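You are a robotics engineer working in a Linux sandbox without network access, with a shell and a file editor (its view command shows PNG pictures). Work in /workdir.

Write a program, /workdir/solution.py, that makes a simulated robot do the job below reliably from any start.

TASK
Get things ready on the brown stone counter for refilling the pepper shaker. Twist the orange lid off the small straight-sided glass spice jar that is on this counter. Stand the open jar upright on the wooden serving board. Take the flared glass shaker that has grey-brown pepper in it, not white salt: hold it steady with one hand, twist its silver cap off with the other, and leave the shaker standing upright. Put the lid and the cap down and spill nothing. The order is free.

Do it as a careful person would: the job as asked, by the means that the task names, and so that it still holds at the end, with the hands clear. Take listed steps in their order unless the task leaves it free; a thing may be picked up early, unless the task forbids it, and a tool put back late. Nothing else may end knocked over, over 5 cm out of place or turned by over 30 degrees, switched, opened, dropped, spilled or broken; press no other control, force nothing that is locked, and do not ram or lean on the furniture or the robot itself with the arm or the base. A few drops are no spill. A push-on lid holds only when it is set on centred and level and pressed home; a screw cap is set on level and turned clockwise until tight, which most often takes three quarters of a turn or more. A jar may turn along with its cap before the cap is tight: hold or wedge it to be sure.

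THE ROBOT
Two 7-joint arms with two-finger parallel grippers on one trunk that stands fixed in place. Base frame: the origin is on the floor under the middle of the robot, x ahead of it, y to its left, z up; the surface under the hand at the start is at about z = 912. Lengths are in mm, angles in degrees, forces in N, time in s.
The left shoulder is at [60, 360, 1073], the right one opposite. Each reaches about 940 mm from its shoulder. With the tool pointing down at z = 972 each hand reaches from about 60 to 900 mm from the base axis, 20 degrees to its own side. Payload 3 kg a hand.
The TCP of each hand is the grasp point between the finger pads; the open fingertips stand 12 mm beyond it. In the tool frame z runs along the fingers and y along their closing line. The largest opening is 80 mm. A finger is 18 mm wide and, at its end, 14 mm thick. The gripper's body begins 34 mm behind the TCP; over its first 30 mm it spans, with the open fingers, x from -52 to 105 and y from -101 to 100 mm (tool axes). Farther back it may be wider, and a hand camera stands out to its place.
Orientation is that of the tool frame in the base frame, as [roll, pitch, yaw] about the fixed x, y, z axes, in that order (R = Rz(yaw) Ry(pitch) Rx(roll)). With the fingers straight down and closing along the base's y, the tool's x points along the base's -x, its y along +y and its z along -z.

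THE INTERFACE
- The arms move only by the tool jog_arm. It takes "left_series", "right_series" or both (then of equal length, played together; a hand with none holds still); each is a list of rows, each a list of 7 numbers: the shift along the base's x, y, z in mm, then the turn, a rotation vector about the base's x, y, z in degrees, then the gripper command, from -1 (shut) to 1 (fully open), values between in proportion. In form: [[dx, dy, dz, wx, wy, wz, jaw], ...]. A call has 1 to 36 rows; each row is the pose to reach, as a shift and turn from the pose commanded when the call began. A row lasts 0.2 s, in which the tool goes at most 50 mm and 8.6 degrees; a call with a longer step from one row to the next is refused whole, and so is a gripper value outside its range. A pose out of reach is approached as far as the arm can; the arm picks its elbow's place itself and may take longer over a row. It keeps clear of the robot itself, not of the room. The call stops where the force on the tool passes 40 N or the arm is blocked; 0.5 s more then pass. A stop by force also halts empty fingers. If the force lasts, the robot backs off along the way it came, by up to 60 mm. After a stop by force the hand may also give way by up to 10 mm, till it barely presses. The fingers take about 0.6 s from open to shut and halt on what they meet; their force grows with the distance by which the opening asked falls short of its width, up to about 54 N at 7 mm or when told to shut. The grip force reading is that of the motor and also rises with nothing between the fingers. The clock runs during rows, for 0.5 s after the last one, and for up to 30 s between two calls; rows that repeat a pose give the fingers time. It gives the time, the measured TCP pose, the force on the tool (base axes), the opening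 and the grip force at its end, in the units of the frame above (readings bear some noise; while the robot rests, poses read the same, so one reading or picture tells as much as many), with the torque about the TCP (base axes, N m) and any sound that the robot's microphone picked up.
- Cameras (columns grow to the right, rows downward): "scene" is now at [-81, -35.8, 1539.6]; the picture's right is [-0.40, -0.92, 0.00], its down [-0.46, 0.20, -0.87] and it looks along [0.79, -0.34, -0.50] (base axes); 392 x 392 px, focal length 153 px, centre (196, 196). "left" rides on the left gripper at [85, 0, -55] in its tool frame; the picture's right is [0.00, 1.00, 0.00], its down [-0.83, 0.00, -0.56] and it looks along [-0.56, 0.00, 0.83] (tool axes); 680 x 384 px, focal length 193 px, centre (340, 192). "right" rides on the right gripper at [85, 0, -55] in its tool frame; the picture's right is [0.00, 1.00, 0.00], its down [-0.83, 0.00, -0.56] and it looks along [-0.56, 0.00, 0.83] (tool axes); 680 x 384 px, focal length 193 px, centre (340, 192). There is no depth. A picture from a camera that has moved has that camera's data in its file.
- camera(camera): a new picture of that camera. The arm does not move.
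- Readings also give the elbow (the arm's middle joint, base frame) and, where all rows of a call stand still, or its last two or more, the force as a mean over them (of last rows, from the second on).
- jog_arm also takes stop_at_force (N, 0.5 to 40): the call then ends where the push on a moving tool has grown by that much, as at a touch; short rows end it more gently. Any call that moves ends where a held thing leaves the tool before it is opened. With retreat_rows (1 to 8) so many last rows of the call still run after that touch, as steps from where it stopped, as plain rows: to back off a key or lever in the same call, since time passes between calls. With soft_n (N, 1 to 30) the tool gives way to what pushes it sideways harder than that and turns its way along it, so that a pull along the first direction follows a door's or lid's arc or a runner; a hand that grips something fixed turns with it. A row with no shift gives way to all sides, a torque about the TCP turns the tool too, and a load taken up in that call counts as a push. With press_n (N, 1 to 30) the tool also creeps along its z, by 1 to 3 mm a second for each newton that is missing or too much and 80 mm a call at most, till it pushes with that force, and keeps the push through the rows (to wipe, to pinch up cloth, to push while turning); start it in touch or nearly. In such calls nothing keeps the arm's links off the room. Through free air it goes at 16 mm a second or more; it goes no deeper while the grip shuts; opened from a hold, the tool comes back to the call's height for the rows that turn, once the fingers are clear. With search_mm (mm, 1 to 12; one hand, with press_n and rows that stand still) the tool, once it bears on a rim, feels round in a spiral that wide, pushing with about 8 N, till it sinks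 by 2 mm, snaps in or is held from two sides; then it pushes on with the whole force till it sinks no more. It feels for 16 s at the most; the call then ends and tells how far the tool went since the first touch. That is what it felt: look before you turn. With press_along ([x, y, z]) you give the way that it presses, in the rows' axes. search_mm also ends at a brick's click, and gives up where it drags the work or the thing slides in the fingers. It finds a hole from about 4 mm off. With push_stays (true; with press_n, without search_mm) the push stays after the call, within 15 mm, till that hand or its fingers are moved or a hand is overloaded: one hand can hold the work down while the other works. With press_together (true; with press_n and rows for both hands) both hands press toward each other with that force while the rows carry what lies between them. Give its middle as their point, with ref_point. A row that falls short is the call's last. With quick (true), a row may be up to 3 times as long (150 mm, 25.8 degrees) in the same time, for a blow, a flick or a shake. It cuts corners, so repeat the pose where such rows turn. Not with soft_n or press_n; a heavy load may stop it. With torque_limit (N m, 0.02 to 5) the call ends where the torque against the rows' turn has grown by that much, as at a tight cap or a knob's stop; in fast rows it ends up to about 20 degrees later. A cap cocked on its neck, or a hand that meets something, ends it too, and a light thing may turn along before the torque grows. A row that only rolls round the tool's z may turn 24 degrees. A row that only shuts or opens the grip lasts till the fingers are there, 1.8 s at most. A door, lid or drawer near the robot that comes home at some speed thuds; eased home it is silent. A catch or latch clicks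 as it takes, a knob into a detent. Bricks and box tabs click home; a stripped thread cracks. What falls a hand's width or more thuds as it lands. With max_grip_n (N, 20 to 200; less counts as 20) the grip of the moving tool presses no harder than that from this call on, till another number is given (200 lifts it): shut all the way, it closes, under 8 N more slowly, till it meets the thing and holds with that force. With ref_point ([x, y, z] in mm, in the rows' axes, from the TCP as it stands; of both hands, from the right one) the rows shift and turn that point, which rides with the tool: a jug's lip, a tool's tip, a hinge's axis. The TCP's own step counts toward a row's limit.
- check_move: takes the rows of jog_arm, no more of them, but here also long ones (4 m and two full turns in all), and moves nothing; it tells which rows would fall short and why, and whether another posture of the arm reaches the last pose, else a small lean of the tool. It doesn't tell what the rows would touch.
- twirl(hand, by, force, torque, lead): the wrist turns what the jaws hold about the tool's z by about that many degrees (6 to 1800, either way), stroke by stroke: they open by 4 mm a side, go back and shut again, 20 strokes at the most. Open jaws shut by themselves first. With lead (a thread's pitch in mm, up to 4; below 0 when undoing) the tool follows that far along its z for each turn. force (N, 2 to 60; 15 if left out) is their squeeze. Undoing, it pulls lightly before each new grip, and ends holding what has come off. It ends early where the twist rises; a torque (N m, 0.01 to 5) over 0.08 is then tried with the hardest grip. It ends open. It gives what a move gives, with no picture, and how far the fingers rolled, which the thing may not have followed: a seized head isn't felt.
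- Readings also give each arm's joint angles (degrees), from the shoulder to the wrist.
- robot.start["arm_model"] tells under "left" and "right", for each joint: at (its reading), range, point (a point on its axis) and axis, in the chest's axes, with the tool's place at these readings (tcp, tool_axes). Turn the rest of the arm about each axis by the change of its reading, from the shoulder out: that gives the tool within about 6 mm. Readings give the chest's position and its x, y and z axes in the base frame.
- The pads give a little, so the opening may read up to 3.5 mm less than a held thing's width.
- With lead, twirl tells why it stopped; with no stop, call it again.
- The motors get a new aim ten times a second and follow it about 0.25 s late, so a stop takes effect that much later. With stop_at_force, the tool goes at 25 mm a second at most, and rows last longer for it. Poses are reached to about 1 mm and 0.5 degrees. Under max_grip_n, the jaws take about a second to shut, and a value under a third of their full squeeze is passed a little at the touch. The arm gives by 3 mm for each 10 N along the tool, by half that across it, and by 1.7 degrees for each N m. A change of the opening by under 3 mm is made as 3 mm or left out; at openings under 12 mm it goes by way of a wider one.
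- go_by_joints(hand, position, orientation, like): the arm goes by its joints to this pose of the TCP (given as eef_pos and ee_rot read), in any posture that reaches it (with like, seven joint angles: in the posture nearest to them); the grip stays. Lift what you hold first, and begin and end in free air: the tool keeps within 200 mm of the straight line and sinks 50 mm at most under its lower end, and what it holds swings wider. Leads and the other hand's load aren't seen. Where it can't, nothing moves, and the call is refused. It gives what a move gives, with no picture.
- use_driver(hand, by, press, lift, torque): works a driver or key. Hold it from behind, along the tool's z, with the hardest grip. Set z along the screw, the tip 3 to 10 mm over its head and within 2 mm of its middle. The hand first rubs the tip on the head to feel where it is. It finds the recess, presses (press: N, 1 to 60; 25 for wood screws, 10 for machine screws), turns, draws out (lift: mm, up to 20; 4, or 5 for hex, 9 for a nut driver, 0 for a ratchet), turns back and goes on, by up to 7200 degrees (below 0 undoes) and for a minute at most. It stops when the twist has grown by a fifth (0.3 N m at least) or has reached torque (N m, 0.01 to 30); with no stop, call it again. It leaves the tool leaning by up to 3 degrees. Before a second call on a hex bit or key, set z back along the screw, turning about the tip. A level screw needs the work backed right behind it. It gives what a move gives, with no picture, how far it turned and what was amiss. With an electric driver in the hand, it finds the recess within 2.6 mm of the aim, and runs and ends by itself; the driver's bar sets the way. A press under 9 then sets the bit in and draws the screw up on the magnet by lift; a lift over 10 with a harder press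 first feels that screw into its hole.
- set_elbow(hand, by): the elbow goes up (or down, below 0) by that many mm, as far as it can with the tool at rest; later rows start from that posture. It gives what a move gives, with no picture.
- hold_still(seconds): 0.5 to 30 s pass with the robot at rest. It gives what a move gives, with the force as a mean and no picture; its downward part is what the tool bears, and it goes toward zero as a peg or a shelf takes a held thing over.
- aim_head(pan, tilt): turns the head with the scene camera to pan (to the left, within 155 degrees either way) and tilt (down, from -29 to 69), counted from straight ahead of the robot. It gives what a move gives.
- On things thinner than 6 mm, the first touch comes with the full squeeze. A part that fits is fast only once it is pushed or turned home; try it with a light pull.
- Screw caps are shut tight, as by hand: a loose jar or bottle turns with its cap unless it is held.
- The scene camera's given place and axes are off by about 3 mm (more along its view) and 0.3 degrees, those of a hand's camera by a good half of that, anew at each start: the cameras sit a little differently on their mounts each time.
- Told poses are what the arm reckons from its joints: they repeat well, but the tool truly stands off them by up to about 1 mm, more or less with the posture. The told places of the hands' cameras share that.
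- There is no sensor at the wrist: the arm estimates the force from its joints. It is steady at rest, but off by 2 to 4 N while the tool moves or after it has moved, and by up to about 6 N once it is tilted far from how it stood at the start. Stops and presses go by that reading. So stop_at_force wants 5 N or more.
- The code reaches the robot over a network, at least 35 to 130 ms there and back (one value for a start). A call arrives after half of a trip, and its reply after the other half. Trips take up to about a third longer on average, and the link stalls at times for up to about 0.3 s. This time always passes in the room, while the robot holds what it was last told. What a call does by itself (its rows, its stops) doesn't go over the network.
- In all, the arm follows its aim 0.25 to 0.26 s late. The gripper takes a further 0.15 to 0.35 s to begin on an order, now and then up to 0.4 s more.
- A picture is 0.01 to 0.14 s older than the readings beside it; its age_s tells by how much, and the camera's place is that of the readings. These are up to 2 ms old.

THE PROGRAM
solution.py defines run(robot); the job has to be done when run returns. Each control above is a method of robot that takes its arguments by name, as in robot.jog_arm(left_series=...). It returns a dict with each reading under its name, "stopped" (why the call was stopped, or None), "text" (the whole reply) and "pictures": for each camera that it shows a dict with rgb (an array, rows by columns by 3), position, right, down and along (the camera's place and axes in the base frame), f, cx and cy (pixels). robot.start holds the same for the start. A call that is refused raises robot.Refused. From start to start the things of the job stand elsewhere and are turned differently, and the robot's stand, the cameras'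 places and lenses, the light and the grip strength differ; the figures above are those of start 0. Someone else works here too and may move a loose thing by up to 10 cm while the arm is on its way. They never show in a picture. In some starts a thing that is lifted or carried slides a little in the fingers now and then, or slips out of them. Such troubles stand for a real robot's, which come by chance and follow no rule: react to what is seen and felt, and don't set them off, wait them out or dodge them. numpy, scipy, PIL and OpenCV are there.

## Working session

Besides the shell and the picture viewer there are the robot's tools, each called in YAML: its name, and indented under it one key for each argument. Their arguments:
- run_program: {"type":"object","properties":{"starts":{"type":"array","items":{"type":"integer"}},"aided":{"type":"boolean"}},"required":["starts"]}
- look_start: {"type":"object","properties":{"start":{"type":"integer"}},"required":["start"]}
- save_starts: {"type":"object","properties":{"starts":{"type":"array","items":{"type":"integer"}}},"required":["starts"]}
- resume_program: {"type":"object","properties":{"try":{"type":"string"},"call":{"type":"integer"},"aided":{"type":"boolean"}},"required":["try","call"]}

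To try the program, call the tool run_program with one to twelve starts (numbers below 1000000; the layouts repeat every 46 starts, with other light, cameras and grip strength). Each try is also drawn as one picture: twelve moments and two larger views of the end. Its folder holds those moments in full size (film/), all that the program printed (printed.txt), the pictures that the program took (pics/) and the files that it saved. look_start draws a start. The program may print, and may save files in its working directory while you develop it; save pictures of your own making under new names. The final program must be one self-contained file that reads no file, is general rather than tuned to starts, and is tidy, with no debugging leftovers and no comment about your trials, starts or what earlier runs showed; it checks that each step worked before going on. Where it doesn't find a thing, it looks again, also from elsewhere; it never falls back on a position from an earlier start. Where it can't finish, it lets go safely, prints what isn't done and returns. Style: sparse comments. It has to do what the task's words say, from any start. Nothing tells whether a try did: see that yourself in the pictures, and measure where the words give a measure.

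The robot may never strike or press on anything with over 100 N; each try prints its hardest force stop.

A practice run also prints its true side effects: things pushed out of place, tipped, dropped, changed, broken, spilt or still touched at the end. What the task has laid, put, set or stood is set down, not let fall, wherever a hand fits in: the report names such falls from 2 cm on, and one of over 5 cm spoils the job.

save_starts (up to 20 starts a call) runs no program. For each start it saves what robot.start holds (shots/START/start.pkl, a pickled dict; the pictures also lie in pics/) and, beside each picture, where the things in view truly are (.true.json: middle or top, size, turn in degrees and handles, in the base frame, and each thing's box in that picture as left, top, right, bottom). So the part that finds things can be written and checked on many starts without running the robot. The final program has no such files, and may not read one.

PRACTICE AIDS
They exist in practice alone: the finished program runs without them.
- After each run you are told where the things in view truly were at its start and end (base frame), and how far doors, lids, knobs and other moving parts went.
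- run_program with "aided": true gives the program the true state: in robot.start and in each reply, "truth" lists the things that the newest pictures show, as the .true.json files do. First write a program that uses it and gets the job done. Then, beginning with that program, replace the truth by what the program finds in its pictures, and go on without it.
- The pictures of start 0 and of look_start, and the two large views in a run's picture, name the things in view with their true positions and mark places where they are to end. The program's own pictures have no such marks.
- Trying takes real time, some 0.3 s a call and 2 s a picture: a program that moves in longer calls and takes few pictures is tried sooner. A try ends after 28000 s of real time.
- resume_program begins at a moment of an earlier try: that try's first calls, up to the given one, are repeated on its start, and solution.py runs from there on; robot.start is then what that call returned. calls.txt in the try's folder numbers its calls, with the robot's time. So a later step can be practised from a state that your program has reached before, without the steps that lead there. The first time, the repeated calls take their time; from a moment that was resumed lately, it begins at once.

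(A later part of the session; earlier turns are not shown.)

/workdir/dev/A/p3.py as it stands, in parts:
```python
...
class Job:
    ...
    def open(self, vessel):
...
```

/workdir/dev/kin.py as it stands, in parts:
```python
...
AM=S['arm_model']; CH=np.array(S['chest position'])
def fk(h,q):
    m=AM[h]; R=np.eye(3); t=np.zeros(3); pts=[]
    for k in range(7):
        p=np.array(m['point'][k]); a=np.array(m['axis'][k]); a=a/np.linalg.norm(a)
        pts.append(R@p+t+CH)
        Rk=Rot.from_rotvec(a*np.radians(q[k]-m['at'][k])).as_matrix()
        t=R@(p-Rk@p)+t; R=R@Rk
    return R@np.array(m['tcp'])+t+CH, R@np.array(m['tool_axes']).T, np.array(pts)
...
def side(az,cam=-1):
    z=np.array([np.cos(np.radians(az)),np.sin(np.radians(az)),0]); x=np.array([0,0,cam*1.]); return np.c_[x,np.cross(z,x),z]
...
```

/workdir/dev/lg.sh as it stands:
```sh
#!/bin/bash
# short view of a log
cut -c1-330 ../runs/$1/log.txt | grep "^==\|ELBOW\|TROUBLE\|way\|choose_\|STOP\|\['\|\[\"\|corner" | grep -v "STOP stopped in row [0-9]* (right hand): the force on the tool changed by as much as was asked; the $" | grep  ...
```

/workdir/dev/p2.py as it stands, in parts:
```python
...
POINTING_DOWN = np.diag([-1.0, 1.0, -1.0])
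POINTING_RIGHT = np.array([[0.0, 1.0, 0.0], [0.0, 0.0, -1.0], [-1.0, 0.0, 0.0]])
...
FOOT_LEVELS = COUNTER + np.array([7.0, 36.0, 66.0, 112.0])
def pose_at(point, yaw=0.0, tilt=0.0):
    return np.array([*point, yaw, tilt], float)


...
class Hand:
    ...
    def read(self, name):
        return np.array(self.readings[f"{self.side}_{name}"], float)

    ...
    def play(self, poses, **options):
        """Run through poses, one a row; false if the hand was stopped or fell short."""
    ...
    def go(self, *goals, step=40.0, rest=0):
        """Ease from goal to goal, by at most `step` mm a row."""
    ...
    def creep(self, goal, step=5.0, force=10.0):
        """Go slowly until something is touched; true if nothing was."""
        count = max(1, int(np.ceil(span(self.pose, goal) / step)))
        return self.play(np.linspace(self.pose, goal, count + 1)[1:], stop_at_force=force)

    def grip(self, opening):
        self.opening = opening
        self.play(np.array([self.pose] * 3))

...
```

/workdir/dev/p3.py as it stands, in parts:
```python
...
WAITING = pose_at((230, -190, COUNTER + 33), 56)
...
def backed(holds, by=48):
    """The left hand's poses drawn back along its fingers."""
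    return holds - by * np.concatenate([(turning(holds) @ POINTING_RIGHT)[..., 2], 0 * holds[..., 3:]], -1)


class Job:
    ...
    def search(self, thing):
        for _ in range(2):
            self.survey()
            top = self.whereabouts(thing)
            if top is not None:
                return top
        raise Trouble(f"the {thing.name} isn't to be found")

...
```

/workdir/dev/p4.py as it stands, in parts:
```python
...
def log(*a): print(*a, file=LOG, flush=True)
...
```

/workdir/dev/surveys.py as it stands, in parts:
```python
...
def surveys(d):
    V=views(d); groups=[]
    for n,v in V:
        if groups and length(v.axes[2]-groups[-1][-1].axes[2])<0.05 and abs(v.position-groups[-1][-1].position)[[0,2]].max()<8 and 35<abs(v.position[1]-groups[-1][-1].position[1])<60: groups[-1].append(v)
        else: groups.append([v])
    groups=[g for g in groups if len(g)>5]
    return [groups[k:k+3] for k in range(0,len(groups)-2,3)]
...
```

```bash
cd /workdir/dev; tac ../runs/021_start3/log.txt | sed '/== pick pepper/q' | tac | grep -v "TRUTH\|locate" | cut -c1-330 | tail -22; ./lg.sh 021_start3 | tail -32 | head -22
```

```text
332 t 510.9 R [464.4, -210.1, 1010.1] yaw 15 w 40.7 g 42.9 F [1.5, 1.6, 2.3] swing -3 | w 80.0 STOP stopped in row 10 (right hand): the force on the tool changed by as much as was asked; the ['stops so far: 1']
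333 t 512.6 R [464.4, -210.1, 1010.1] yaw 15 w 60.9 g 0.0 F [1.7, 1.7, 2.3] swing -3 | w 80.0  ['stops so far: 1']
334 t 514.4 R [464.2, -209.8, 1042.3] yaw 15 w 60.9 g 0.1 F [1.1, 1.2, 1.3] swing -3 | w 80.0  ['stops so far: 1']
335 t 516.1 R [464.2, -209.7, 1042.2] yaw 15 w 79.8 g 0.1 F [1.1, 1.1, 1.4] swing -3 | w 80.0  ['stops so far: 1']
== steady
337 t 519.8 R [464.5, -209.8, 1060.4] yaw 60 w 79.8 g 0.0 F [1.0, 1.0, 0.7] swing -14 | w 80.0  ['stops so far: 1']
338 t 520.9 R [464.5, -209.7, 1045.1] yaw 60 w 79.8 g 0.0 F [1.4, -0.4, 1.1] swing -14 | w 80.0  ['stops so far: 1']
340 t 525.5 R [464.3, -210.3, 1044.6] yaw -30 w 79.8 g 0.1 F [2.6, 0.2, 1.4] swing 9 | w 80.0  ['stops so far: 1']
   measure [ 462.1 -211.1 1016.5]  0.1s
342 t 526.8 L [234.2, -189.7, 944.6] yaw -179 w 80.0 g 0.1 F [-2.4, 0.0, -1.5] q [ -25  -50  111  134 -107   40 -183] | w 79.8 STOP stopped in row 3 (left hand): the arm was blocked (arm near the robot's body); the command ['stops so far: 2']
   TROUBLE in steady the left hand was held up
   TROUBLE in attend the left hand was held up
== let_go
343 t 527.8 R [463.9, -210.2, 1060.3] yaw -30 w 79.8 g 0.0 F [1.2, 0.6, 1.3] swing 9 | w 80.0  ['stops so far: 2']
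344 t 529.1 R [464.0, -210.2, 1060.2] yaw -30 w 79.8 g 0.0 F [1.2, 0.6, 1.3] swing 9 | w 80.0  ['stops so far: 2']
== survey
345 t 532.1 R [380.4, -39.8, 1230.3] yaw 0 w 79.8 g 0.0 F [3.5, 1.2, 0.9] swing 30 | w 80.0  ['stops so far: 2']
346 t 533.0 R [380.4, -40.0, 1230.2] yaw 0 w 79.8 g 0.0 F [3.5, 1.1, 0.9] swing 31 | w 80.0  ['stops so far: 2']
348 t 534.2 R [380.3, -88.3, 1230.2] yaw 0 w 79.8 g 0.0 F [1.5, 0.4, 0.9] swing 32 | w 80.0  ['stops so far: 2']
350 t 535.4 R [380.0, -136.2, 1230.1] yaw 0 w 79.8 g 0.0 F [1.3, 0.0, 1.0] swing 28 | w 80.0  ['stops so far: 2']
352 t 536.3 R [380.0, -136.0, 1230.3] yaw 0 w 79.8 g 0.1 F [1.8, -1.1, 1.2] swing 28 | w 80.0 STOP stopped in row 1 (left hand): the arm was blocked (arm near the robot's body); the command ['stops so far: 3']
   TROUBLE in survey the right hand was held up
== pick pepper shaker
 choose_grasp [ 463.7 -209.5 1010. 20. 0. ] room 28 0.0s
322 t 495.1 R [463.8, -208.9, 1059.4] yaw 20 w 79.8 g 0.1 F [1.1, -1.2, 1.8] swing -5 | w 80.0 ['stops so far: 1']
323 t 496.3 R [463.9, -209.0, 1059.5] yaw 20 w 79.8 g 0.0 F [1.0, -1.2, 1.8] swing -5 | w 80.0 ['stops so far: 1']
325 t 497.8 R [461.9, -206.9, 1039.9] yaw 20 w 79.8 g 0.1 F [0.3, 0.5, 2.1] swing -4 | w 80.0 ['stops so far: 1']
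327 t 498.9 R [461.7, -206.8, 1032.7] yaw 20 w 79.8 g 0.0 F [2.0, 0.0, 0.5] swing -4 | w 80.0 ['stops so far: 1']
328 t 500.5 R [462.0, -206.7, 1010.2] yaw 20 w 79.8 g 0.1 F [2.6, 0.4, 1.7] swing -4 | w 80.0 ['stops so far: 1']
329 t 502.4 R [462.1, -206.9, 1010.2] yaw 20 w 40.7 g 43.1 F [2.5, 0.1, 4.3] swing -4 | w 80.0 ['stops so far: 1']
 way [[462, -207, 1017, 20, 0], [464, -210, 1017, 15, 0]] room 24 0.0s
330 t 507.2 R [461.4, -207.1, 1016.4] yaw 20 w 40.7 g 42.9 F [1.7, -0.3, -0.3] swing -4 | w 80.0 ['stops so far: 1']
331 t 508.2 R [464.3, -210.1, 1016.7] yaw 15 w 40.7 g 42.9 F [2.7, -0.7, -0.8] swing -4 | w 80.0 ['stops so far: 1']
332 t 510.9 R [464.4, -210.1, 1010.1] yaw 15 w 40.7 g 42.9 F [1.5, 1.6, 2.3] swing -3 | w 80.0 STOP stopped in row 10 (right hand): the force on the tool changed by as mu
333 t 512.6 R [464.4, -210.1, 1010.1] yaw 15 w 60.9 g 0.0 F [1.7, 1.7, 2.3] swing -3 | w 80.0 ['stops so far: 1']
334 t 514.4 R [464.2, -209.8, 1042.3] yaw 15 w 60.9 g 0.1 F [1.1, 1.2, 1.3] swing -3 | w 80.0 ['stops so far: 1']
335 t 516.1 R [464.2, -209.7, 1042.2] yaw 15 w 79.8 g 0.1 F [1.1, 1.1, 1.4] swing -3 | w 80.0 ['stops so far: 1']
== steady
337 t 519.8 R [464.5, -209.8, 1060.4] yaw 60 w 79.8 g 0.0 F [1.0, 1.0, 0.7] swing -14 | w 80.0 ['stops so far: 1']
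338 t 520.9 R [464.5, -209.7, 1045.1] yaw 60 w 79.8 g 0.0 F [1.4, -0.4, 1.1] swing -14 | w 80.0 ['stops so far: 1']
340 t 525.5 R [464.3, -210.3, 1044.6] yaw -30 w 79.8 g 0.1 F [2.6, 0.2, 1.4] swing 9 | w 80.0 ['stops so far: 1']
342 t 526.8 L [234.2, -189.7, 944.6] yaw -179 w 80.0 g 0.1 F [-2.4, 0.0, -1.5] q [ -25 -50 111 134 -107 40 -183] | w 79.8 STOP stopped in row 3 (left hand): the arm was b
 TROUBLE in steady the left hand was held up
 TROUBLE in attend the left hand was held up
```

```bash
cd /workdir/dev; cat > slips.py <<'EOF'
import sys,re,glob
for d in sys.argv[1:]:
  for f in sorted(glob.glob('../runs/%s*/log.txt'%d)):
    L=open(f).read().split('\n'); what=''; out=[]
    for k,l in enumerate(L):
        if l.startswith('== shift'): what=l[9:]
        if l.startswith('== search'):
            j=k
            while j>0 and not L[j].startswith(('== set_down','== pick')): j-=1
            if L[j].startswith('== pick'): out.append('   pick failed: '+what+' | '+' '.join(x.strip()[:75] for x in L[j:k] if 'locate' in x)); continue
            i=j
            while i>0 and not L[i].startswith('== carry'): i-=1
            R=[x for x in L[i:j] if re.match(r'\d+ t',x)]; T=[x.strip() for x in L[i:k] if 'TRUTH' in x][-3:]
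            w=[re.search(r' w ([\d.]+) g',x).group(1) for x in R]
            out.append('   %s: stage %d %s w %s %s | %s | %s'%(what,len(R),re.search(r'R (\[.*?\])',R[-1]).group(1),w[-2:],'STOP' if 'STOP' in R[-1] else '',' '.join(t[6:] for t in T if 'lid' not in t and 'cap' not in t or what in('lid','cap')),' '.join(x.strip()[-60:] for x in L[j:k] if 'locate' in x)))
    if out: print(f.split('/')[2]); print('\n'.join(re.sub(' +',' ',o)[:260] for o in out))
EOF
python slips.py 020 021; grep -h "blocked" ../runs/021_start*/log.txt | cut -c1-220; grep -B3 -m1 "stops so far" ../runs/021_start3/log.txt | cut -c1-420
```

```text
020_start0
 spice jar: stage 1 [489.9, -142.8, 999.6] w ['38.8'] | | 
020_start40
 open spice jar: stage 2 [509.2, -224.9, 1001.4] w ['41.2', '36.6'] | 126 spice jar [ 462. -211. 969. 0.] 127 spice jar [ 503. -222. 963. 6.] 129 spice jar [ 499. -219. 962. 0.] | 
021_start36
 open pepper shaker: stage 2 [413.8, -166.6, 1039.8] w ['34.4', '7.4'] STOP | 279 pepper shaker [265. -75. 411. 18.] 280 pepper shaker [270. 201. 26. 100.] 281 pepper shaker [255. 250. 25. 100.] | 
021_start42
 open spice jar: stage 2 [520.5, -186.4, 1004.6] w ['41.0', '34.3'] STOP | 131 spice jar [ 464. -209. 969. 0.] 132 spice jar [ 517. -185. 963. 3.] 134 spice jar [ 515. -183. 962. 0.] | 
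248 t 417.8 L [256.4, -188.5, 944.2] yaw -135 w 80.0 g 0.1 F [-2.1, -0.7, -2.2] q [ -28  -50  111  133 -109   40 -182] | w 79.8 STOP stopped in row 5 (left hand): the arm was blocked (arm near the robot's body); the comm
342 t 526.8 L [234.2, -189.7, 944.6] yaw -179 w 80.0 g 0.1 F [-2.4, 0.0, -1.5] q [ -25  -50  111  134 -107   40 -183] | w 79.8 STOP stopped in row 3 (left hand): the arm was blocked (arm near the robot's body); the comma
352 t 536.3 R [380.0, -136.0, 1230.3] yaw 0 w 79.8 g 0.1 F [1.8, -1.1, 1.2] swing 28 | w 80.0 STOP stopped in row 1 (left hand): the arm was blocked (arm near the robot's body); the command ['stops so far: 3']
246 t 416.2 R [462.9, -209.3, 1044.2] yaw -30 w 79.8 g 0.0 F [1.5, 0.2, 0.6] swing -37 | w 80.0  
   locate (([ 461.8, -209.3, 1014.4]), 0.697401762008667) pepper shaker moved 0.9 0.0s
   measure [ 459.6 -208.1 1016.9]  0.1s
248 t 417.8 L [256.4, -188.5, 944.2] yaw -135 w 80.0 g 0.1 F [-2.1, -0.7, -2.2] q [ -28  -50  111  133 -109   40 -182] | w 79.8 STOP stopped in row 5 (left hand): the arm was blocked (arm near the robot's body); the command ['stops so far: 1']
```

```bash
cd /workdir/dev; ./lg.sh 021_start16 230 | sed -n '1,200p' | grep -v ELBOW | cut -c1-230 | head -40; grep "whereabouts\|locate.*open pep" ../runs/021_start16/log.txt | cut -c1-100 | tr '\n' ';'
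```

```text
== survey
 corner [ 372.5 -485. ] {'spice jar': ([ 405.1, -47. , 1015. ]), 'pepper shaker': ([ 393.9, -165.6, 1014.4])}
 choose_hold (([ 399.6, -320. , 945. , 59.8, 0. ]), (1239.8134452694208)) 0.4s
 choose_hold (([ 417.8, -230. , 945. , 60. , 0. ]), (9.870773702420372)) 0.3s
== attend
 choose_hold (([ 417.8, -230. , 945. , 60. , 0. ]), (9.870773702420372)) 0.3s
== pick pepper shaker
 choose_grasp [ 393.9 -165.6 1010. 30. 0. ] room 28 0.0s
 way [[394, -163, 1017, 30, 0], [418, -230, 1017, 30, 0]] room 4 0.0s
82 t 92.4 R [417.5, -230.1, 1010.0] yaw 30 w 40.6 g 55.2 F [-0.8, 2.5, -0.2] swing -8 | w 80.1 STOP stopped in row 9 (right hand): the force on the tool changed by as much as was asked; the 
== steady
== unscrew
 choose_spot [ 495. -315. 924.5 135. 0. ] room 28 0.1s
 way [[417, -230, 1036, 130, 0], [462, -274, 1036, 135, 0], [495, -315, 932, 135, 0]] room 14 0.0s
== take_over open pepper shaker
 choose_grasp [ 417.1 -230.3 1004. -10. 0. ] room 28 0.0s
 choose_spot [ 490. -190. 1004. -15. 0.] room 28 0.1s
 way [[417, -230, 1011, -10, 0], [490, -190, 1011, -15, 0]] room 24 0.0s
== survey
 corner [ 372.5 -485. ] {'open pepper shaker': ([ 490. , -189.2, 1012. ]), 'cap': ([ 497. , -310.5, 927. ]), 'spice jar': ([ 406.4, -44.5, 1015. ])}
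 choose_hold (([ 419.9, -200. , 945. , 62.4, 0. ]), (17.112543957930512)) 0.5s
== attend
 TROUBLE in attend the pepper shaker isn't to be found
== let_go
== survey
 corner [ 372.5 -485. ] {'open pepper shaker': ([ 490. , -189.2, 1012. ]), 'cap': ([ 497. , -310.5, 927. ]), 'spice jar': ([ 408.3, -46.4, 1015. ])}
 choose_hold (([ 419.2, -210. , 945. , 61.6, 0. ]), (16.39659313083459)) 0.5s
== attend
 choose_hold (([ 419.2, -210. , 945. , 61.6, 0. ]), (16.39659313083459)) 0.5s
== pick spice jar
 choose_grasp [408.3 -46.4 992. 40. 0. ] room 28 0.0s
 way [[406, -46, 999, 40, 0], [419, -210, 999, 45, 0]] room 21 0.0s
== steady
== unscrew
 choose_spot [ 435. -415. 927.5 120. 0. ] room 28 0.4s
 way [[419, -210, 1040, 133, 0], [450, -262, 1040, 135, 0], [414, -370, 934, 120, 0], [435, -415, 934, 120, 0]] room 20 0.0s
== take_over open spice jar
 choose_spot [ 635. -110. 1012. -60. 0.] room 28 0.1s
 choose_grasp [ 418.8 -209.5 992. -30. 0. ] room 23 0.0s
 choose_spot [ 635. -110. 1012. -30. 0.] room 28 0.0s
   whereabouts None  0.0s;   whereabouts None  0.0s;   whereabouts [ 393.9 -165.6 1014.4]  0.0s;   locate (([ 490. , -189.2, 1012. ]), 0.3713027536869049) open pepper shaker moved 1.3 0.1s;   whereabouts None  0.0s;   whereabouts None  0.1s;   whereabouts None  0.1s;   whereabouts None  0.0s;   whereabouts [1038.8 -118.8 1012. ]  0.1s;   whereabouts [ 408.3 -46.4 1015. ]  0.0s;   whereabouts [ 641.2 -108.9 1032. ]  0.1s;   whereabouts [1040.4 -112.9 1012. ]  0.1s;   whereabouts [1040.4 -112.9 1012. ]  0.1s;   whereabouts [ 640.4 -110.7 1032. ]  0.1s;   whereabouts None  0.1s;   whereabouts None  0.1s;   whereabouts [ 640.4 -109.4 1032. ]  0.1s;   whereabouts [ 300.8 -623.1 1012. ]  0.1s;
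```

```bash
cd /workdir/dev; python - <<'EOF'
from kin import *
np.set_printoptions(precision=0,suppress=True,linewidth=200)
for q in ([-35,-35,122,135,-112,54,-189],[-26,-47,112,134,-108,42,-184],[-28,-50,111,133,-109,40,-182],[-25,-50,111,134,-107,40,-183],[-53,-45,122,123,-119,44,-183],[-49,-53,112,126,-118,37,-175],[-8,-37,74,131,-134,23,-186]):
    p,R,P=fk('left',np.array(q,float)); print(q,p,'elbow',P[3],'wrist',P[4])
rg=np.array(AM['left']['range'])
for P,az in [((230,-190,945),-34),((370,-210,945),-28),((515,-210,945),-28),((365,-335,945),-38),((515,-335,945),-38),((370,-160,945),-24),((370,-160,945),-17),((280,-180,1160),-42)]:
    o=[]
    for ez in(1290,1320,1340,1360,1380):
        def f(q):
            pp,RR,pts=fk('left',q); return np.r_[pp-P,200*Rot.from_matrix(RR@side(az).T).as_rotvec(),0.1*(pts[3][2]-ez)]
        r=least_squares(f,[-35,-35,122,135,-112,54,-189.]); E=fk('left',r.x)[2][3]; o.append('z%.0f y%.0f x%.0f q3 %.0f q7 %.0f'%(E[2],E[1],E[0],r.x[2],r.x[6]))
    print(P,az,' | '.join(o))
EOF
grep -h " L \[" ../runs/021_start3/log.txt | cut -c1-140 | sed 's/yaw.*q \[/[/'; grep -h " L \[" ../runs/021_start12/log.txt | cut -c1-140 | sed 's/yaw.*q \[/[/'
```

```text
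[-35, -35, 122, 135, -112, 54, -189] [ 231. -190.  947.] elbow [ -78.  178. 1307.] wrist [  66.  -63. 1032.]
[-26, -47, 112, 134, -108, 42, -184] [ 230. -190.  944.] elbow [-133.  181. 1266.] wrist [  62.  -68. 1033.]
[-28, -50, 111, 133, -109, 40, -182] [ 254. -188.  944.] elbow [-134.  170. 1253.] wrist [  81.  -72. 1031.]
[-25, -50, 111, 134, -107, 40, -183] [ 231. -187.  940.] elbow [-144.  180. 1253.] wrist [  62.  -68. 1029.]
[-53, -45, 122, 123, -119, 44, -183] [ 367. -206.  940.] elbow [ -37.  115. 1266.] wrist [ 188. -103. 1029.]
[-49, -53, 112, 126, -118, 37, -175] [ 415. -154.  949.] elbow [ -60.  105. 1239.] wrist [ 222.  -78. 1035.]
[-8, -37, 74, 131, -134, 23, -186] [ 282. -187. 1155.] elbow [ -99.  258. 1339.] wrist [ 135.  -43. 1245.]
(230, -190, 945) -34 z1290 y179 x-104 q3 117 q7 -187 | z1320 y178 x-52 q3 128 q7 -191 | z1340 y179 x11 q3 150 q7 -195 | z1346 y181 x70 q3 182 q7 -200 | z1346 y181 x70 q3 182 q7 -200
(370, -210, 945) -28 z1290 y123 x0 q3 131 q7 -188 | z1320 y148 x85 q3 161 q7 -197 | z1324 y162 x128 q3 182 q7 -202 | z1324 y162 x128 q3 182 q7 -202 | z1324 y163 x128 q3 182 q7 -202
(515, -210, 945) -28 z1290 y137 x159 q3 165 q7 -194 | z1294 y160 x194 q3 182 q7 -200 | z1294 y160 x194 q3 182 q7 -200 | z1294 y160 x194 q3 182 q7 -200 | z1294 y160 x194 q3 182 q7 -200
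(365, -335, 945) -38 z1273 y115 x141 q3 182 q7 -205 | z1273 y115 x141 q3 182 q7 -205 | z1273 y115 x141 q3 182 q7 -205 | z1274 y115 x141 q3 182 q7 -205 | z1274 y115 x141 q3 182 q7 -205
(515, -335, 945) -38 z1228 y114 x209 q3 182 q7 -203 | z1229 y114 x208 q3 182 q7 -203 | z1229 y114 x208 q3 182 q7 -203 | z1229 y115 x208 q3 182 q7 -203 | z1229 y115 x208 q3 182 q7 -203
(370, -160, 945) -24 z1290 y134 x-33 q3 121 q7 -185 | z1320 y150 x24 q3 136 q7 -191 | z1339 y181 x123 q3 182 q7 -200 | z1339 y181 x123 q3 182 q7 -200 | z1339 y181 x123 q3 182 q7 -200
(370, -160, 945) -17 z1290 y132 x-27 q3 124 q7 -193 | z1320 y148 x37 q3 143 q7 -197 | z1333 y171 x118 q3 182 q7 -203 | z1333 y171 x118 q3 182 q7 -203 | z1333 y171 x118 q3 182 q7 -203
(280, -180, 1160) -42 z1290 y234 x-149 q3 75 q7 -167 | z1320 y252 x-124 q3 73 q7 -178 | z1340 y266 x-103 q3 72 q7 -185 | z1360 y282 x-75 q3 68 q7 -193 | z1380 y302 x-35 q3 61 q7 -200
3 t 9.7 L [279.4, -180.1, 1160.4] [  -7  -40   73  132 -136   22 -182] | w 80.0  
4 t 12.1 L [231.3, -189.4, 944.4] [ -26  -48  112  134 -108   42 -184] | w 80.0  
94 t 116.9 L [420.6, -186.4, 944.2] [ -53  -55  114  121 -126   36 -170] | w 80.0  
95 t 119.6 L [462.9, -209.2, 944.1] [ -61  -58  116  112 -127   34 -170] | w 80.0  
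96 t 121.7 L [463.1, -209.2, 944.3] [ -61  -58  116  112 -127   34 -170] | w 80.0  
126 t 207.7 L [462.8, -209.5, 944.2] [ -61  -57  116  112 -127   34 -171] | w 42.2  
127 t 212.1 L [230.4, -189.6, 944.0] [ -26  -48  112  134 -107   41 -184] | w 42.2  
248 t 417.8 L [256.4, -188.5, 944.2] [ -28  -50  111  133 -109   40 -182] | w 79.8 STOP stopped
251 t 421.4 L [255.3, -188.8, 944.0] [ -28  -50  111  133 -109   40 -182] | w 79.8  ['stops so f
252 t 423.4 L [228.7, -190.0, 944.6] [ -25  -49  111  134 -106   41 -184] | w 79.8  ['stops so far
342 t 526.8 L [234.2, -189.7, 944.6] [ -25  -50  111  134 -107   40 -183] | w 79.8 STOP stopped 
3 t 9.2 L [279.9, -180.0, 1159.6] [  -7  -40   73  132 -136   22 -182] | w 80.0  
4 t 11.5 L [230.2, -189.7, 945.3] [ -26  -47  112  134 -108   42 -184] | w 80.0  
97 t 106.7 L [326.4, -193.8, 944.9] [ -40  -50  114  128 -114   40 -180] | w 80.0  
98 t 109.2 L [367.4, -217.2, 944.9] [ -48  -53  116  120 -117   37 -179] | w 80.0  
99 t 110.8 L [367.9, -217.3, 944.9] [ -48  -53  116  120 -117   37 -179] | w 80.0  
131 t 195.9 L [367.8, -217.5, 944.8] [ -48  -53  115  120 -117   37 -179] | w 42.1  
132 t 198.9 L [230.1, -190.0, 945.0] [ -26  -46  112  134 -109   43 -184] | w 42.1  
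242 t 342.6 L [327.1, -193.1, 945.3] [ -40  -51  113  128 -114   39 -179] | w 80.0  
243 t 345.2 L [369.1, -216.7, 944.9] [ -48  -54  115  120 -118   37 -178] | w 80.0  
244 t 347.3 L [369.0, -216.6, 944.8] [ -48  -54  115  120 -117   36 -178] | w 80.0  
280 t 457.9 L [369.2, -216.7, 944.9] [ -48  -54  115  120 -117   36 -178] | w 34.5  
281 t 460.9 L [230.4, -189.8, 945.0] [ -26  -47  112  134 -108   42 -184] | w 34.5  
```

```bash
cd /workdir/dev
cat > tm0.py <<'EOF'
import re,pickle,glob,sys
from surveys import *
out={}
for d in sorted(glob.glob('../runs/02[01]_*')):
    L=open(d+'/log.txt').read()
    if L.count('== take_over')<2 or '021_start36' in d: continue
    T={n:np.array(re.findall(r'TRUTH \d+ %s \[(.*?)\]'%n,L)[-1].split(),float) for n in('spice jar','pepper shaker')}
    S=surveys(d)[-1]; out[d[8:]]=([(v.image,v.position,v.axes,v.lens) for v in sum(S,[])],T); print(d,len(sum(S,[])),T,flush=True)
pickle.dump(out,open('/tmp/last.pkl','wb'))
EOF
python tm0.py | cut -c1-150
cat > ../solution.py <<'EOF'
import numpy as np
def run(robot):
    print(robot.start['right_eef_pos'], robot.start['right_width'], robot.start['left_width'])
EOF
```

```text
../runs/020_start0 33 {'spice jar': array([ 645., -179.,  982.,    0.]), 'pepper shaker': array([ 539., -270.,  962.,    0.])}
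../runs/020_start33 33 {'spice jar': array([ 519., -335.,  982.,    0.]), 'pepper shaker': array([ 470., -150.,  961.,    0.])}
../runs/020_start40 33 {'spice jar': array([ 661., -247.,  982.,    1.]), 'pepper shaker': array([ 406., -551.,  962.,    0.])}
../runs/021_start11 33 {'spice jar': array([ 596., -225.,  982.,    0.]), 'pepper shaker': array([ 361., -550.,  961.,    0.])}
../runs/021_start12 35 {'spice jar': array([ 520., -249.,  982.,    0.]), 'pepper shaker': array([ 385., -516.,  962.,    0.])}
../runs/021_start14 33 {'spice jar': array([ 570., -324.,  982.,    0.]), 'pepper shaker': array([ 399., -479.,  962.,    0.])}
../runs/021_start16 33 {'spice jar': array([ 636., -111.,  982.,    0.]), 'pepper shaker': array([ 490., -191.,  962.,    0.])}
../runs/021_start17 33 {'spice jar': array([ 675., -110.,  982.,    0.]), 'pepper shaker': array([ 656., -495.,  962.,    0.])}
../runs/021_start22 33 {'spice jar': array([ 694., -149.,  982.,    0.]), 'pepper shaker': array([ 590., -255.,  961.,    0.])}
../runs/021_start26 33 {'spice jar': array([742., -71., 982.,   0.]), 'pepper shaker': array([ 626., -270.,  962.,    1.])}
../runs/021_start34 33 {'spice jar': array([ 509., -159.,  982.,    0.]), 'pepper shaker': array([ 640., -530.,  962.,    0.])}
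../runs/021_start42 35 {'spice jar': array([ 739., -136.,  982.,    0.]), 'pepper shaker': array([ 509., -525.,  962.,    0.])}
../runs/021_start45 35 {'spice jar': array([ 745., -200.,  982.,    0.]), 'pepper shaker': array([ 625., -375.,  962.,    0.])}
```

```bash
cd /workdir/dev; cat > e_slip2.py <<'EOF'

def run(robot):
    FORCE, TOP = 200, 36
    R = Hand(robot, 'right', POINTING_DOWN, dict(robot.start)); L = Hand(robot, 'left', POINTING_RIGHT, R.readings); r = R.readings
    def show(tag):
        t = r.get('truth'); t = t.get('things', t) if isinstance(t, dict) else t
        q = [(np.round(o['centre'], 1).tolist(), o.get('tilt')) for o in t or [] if o['name'] == 'pepper shaker']
        print(tag, r['clock'], r['right_eef_pos'], 'w', r['right_width'], 'g', r['right_grasp_force'], q, str(r['stopped'])[:60])
    R.opening = 0; R.play(np.array([R.pose] * 3), max_grip_n=FORCE); show('grip')
    L.grip(80); L.go(backed(L.pose), WAITING, step=20)
    time.sleep(2)
    R.creep(pose_at((408, -159, 1011)), 5, 12); show('up')
    for p in [(414, -166, 1004 + TOP), (414, -250, 1004 + TOP), (414, -334, 1004 + TOP), (414, -358, 1011)]:
        ok = R.creep(pose_at(p), 5, 12); show('go')
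        if not ok: break
    R.play(np.array([R.pose] * 4)); show('end')
import time
EOF
cat p1.py p2.py p3.py e_slip2.py > ../solution.py
```

```text
(no output)
```

resume_program:
  try: "021_start36"
  call: 274
  aided: true

```text
start 36: the program ran to its end; ended at 488 s after 6 calls; force stops 0; side effects: pepper was pushed out of place; picture: runs/022_start36/film.png
truly, at the start (base frame, mm): spice jar middle [413.0, -45.0, 962.0], turned -41.0 degrees; wooden serving board middle [578.0, -222.0, 922.0], turned -158.0 degrees; pepper shaker middle [599.0, -496.0, 961.0], turned 122.0 degrees; stone counter spray trigger middle [531.0, -578.0, 1123.0], turned to -0.0 degrees (shut 0.0, open 24.0); stone counter spray bottle middle [490.0, -583.0, 1034.0], turned -172.0 degrees; kettle whistle cap middle [750.0, 77.0, 1045.0], turned to -0.0 degrees (shut 0.0, open 70.0); lid middle [413.0, -45.0, 1006.0], turned -41.0 degrees; pepper shaker cap middle [599.0, -496.0, 1007.0], turned 122.0 degrees; kettle lid middle [750.0, 200.0, 1062.0], turned -90.0 degrees; salt shaker cap middle [494.0, -231.0, 1027.0], turned -159.0 degrees; stovetop kettle middle [750.0, 182.0, 1050.0], turned -90.0 degrees; blue sponge middle [329.0, -697.0, 991.0]; tealight middle [608.0, -176.0, 943.0], turned -89.0 degrees; glass tealight holder middle [608.0, -176.0, 945.0], turned -159.0 degrees; cream silicone spatula middle [862.0, -161.0, 1075.0], turned -147.0 degrees; salt shaker middle [494.0, -231.0, 981.0], turned -159.0 degrees
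truly, at the end (base frame, mm): spice jar middle [584.0, -241.0, 982.0], turned -16.0 degrees; wooden serving board middle [578.0, -222.0, 922.0], turned -158.0 degrees; pepper shaker middle [411.0, -163.0, 961.0], turned 167.0 degrees; salt shaker cap middle [494.0, -231.0, 1027.0], turned -159.0 degrees; salt shaker middle [494.0, -231.0, 981.0], turned -159.0 degrees; lid middle [544.0, -65.0, 921.0], turned -161.0 degrees; tealight middle [608.0, -176.0, 943.0], turned -89.0 degrees; glass tealight holder middle [608.0, -176.0, 945.0], turned -159.0 degrees; tealight middle [657.0, -220.0, 944.0], turned -159.0 degrees; glass tealight holder middle [657.0, -220.0, 945.0], turned -159.0 degrees; pepper shaker cap middle [754.0, -85.0, 919.0], turned -26.0 degrees; top counter drawer middle [642.0, -239.0, 747.0], slid to 0.0 (shut 0.0, open 420.0); kettle whistle cap middle [750.0, 77.0, 1045.0], turned to -0.0 degrees (shut 0.0, open 70.0); stone counter spray bottle middle [490.0, -583.0, 1034.0], turned -172.0 degrees; cream silicone spatula middle [862.0, -161.0, 1075.0], turned -147.0 degrees
truly, parts that move: stone counter spray trigger turns from 0 (shut) to 24 (open) degrees: -0 at the start, -0 to -0 on the way, -0 at the end; kettle whistle cap turns from 0 (shut) to 70 (open) degrees: -0 at the start, -0 to -0 on the way, -0 at the end; top counter drawer slides from 0 (shut) to 420 (open) mm: 0 at the start, 0 to 0 on the way, 0 at the end; pepper mill top turns from 0 (shut) to 360 (open) degrees: 0 at the start, 0 to 0 on the way, 0 at the end
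grip 476.9 [408.0, -159.0, 1003.8] w 34.4 g 52.8 [([407.0, -159.0, 962.0], 0)] None
up 484.7 [407.5, -159.2, 1010.8] w 34.4 g 52.8 [([407.0, -159.0, 968.0], 1)] None
go 486.7 [413.5, -166.4, 1040.2] w 0.0 g 40.7 [([411.0, -163.0, 961.0], 0)] stopped in row 7 (right hand): the held thing left the tool;
end 488.1 [413.5, -166.4, 1040.0] w 0.0 g 40.8 [([411.0, -163.0, 961.0], 0)] None
```

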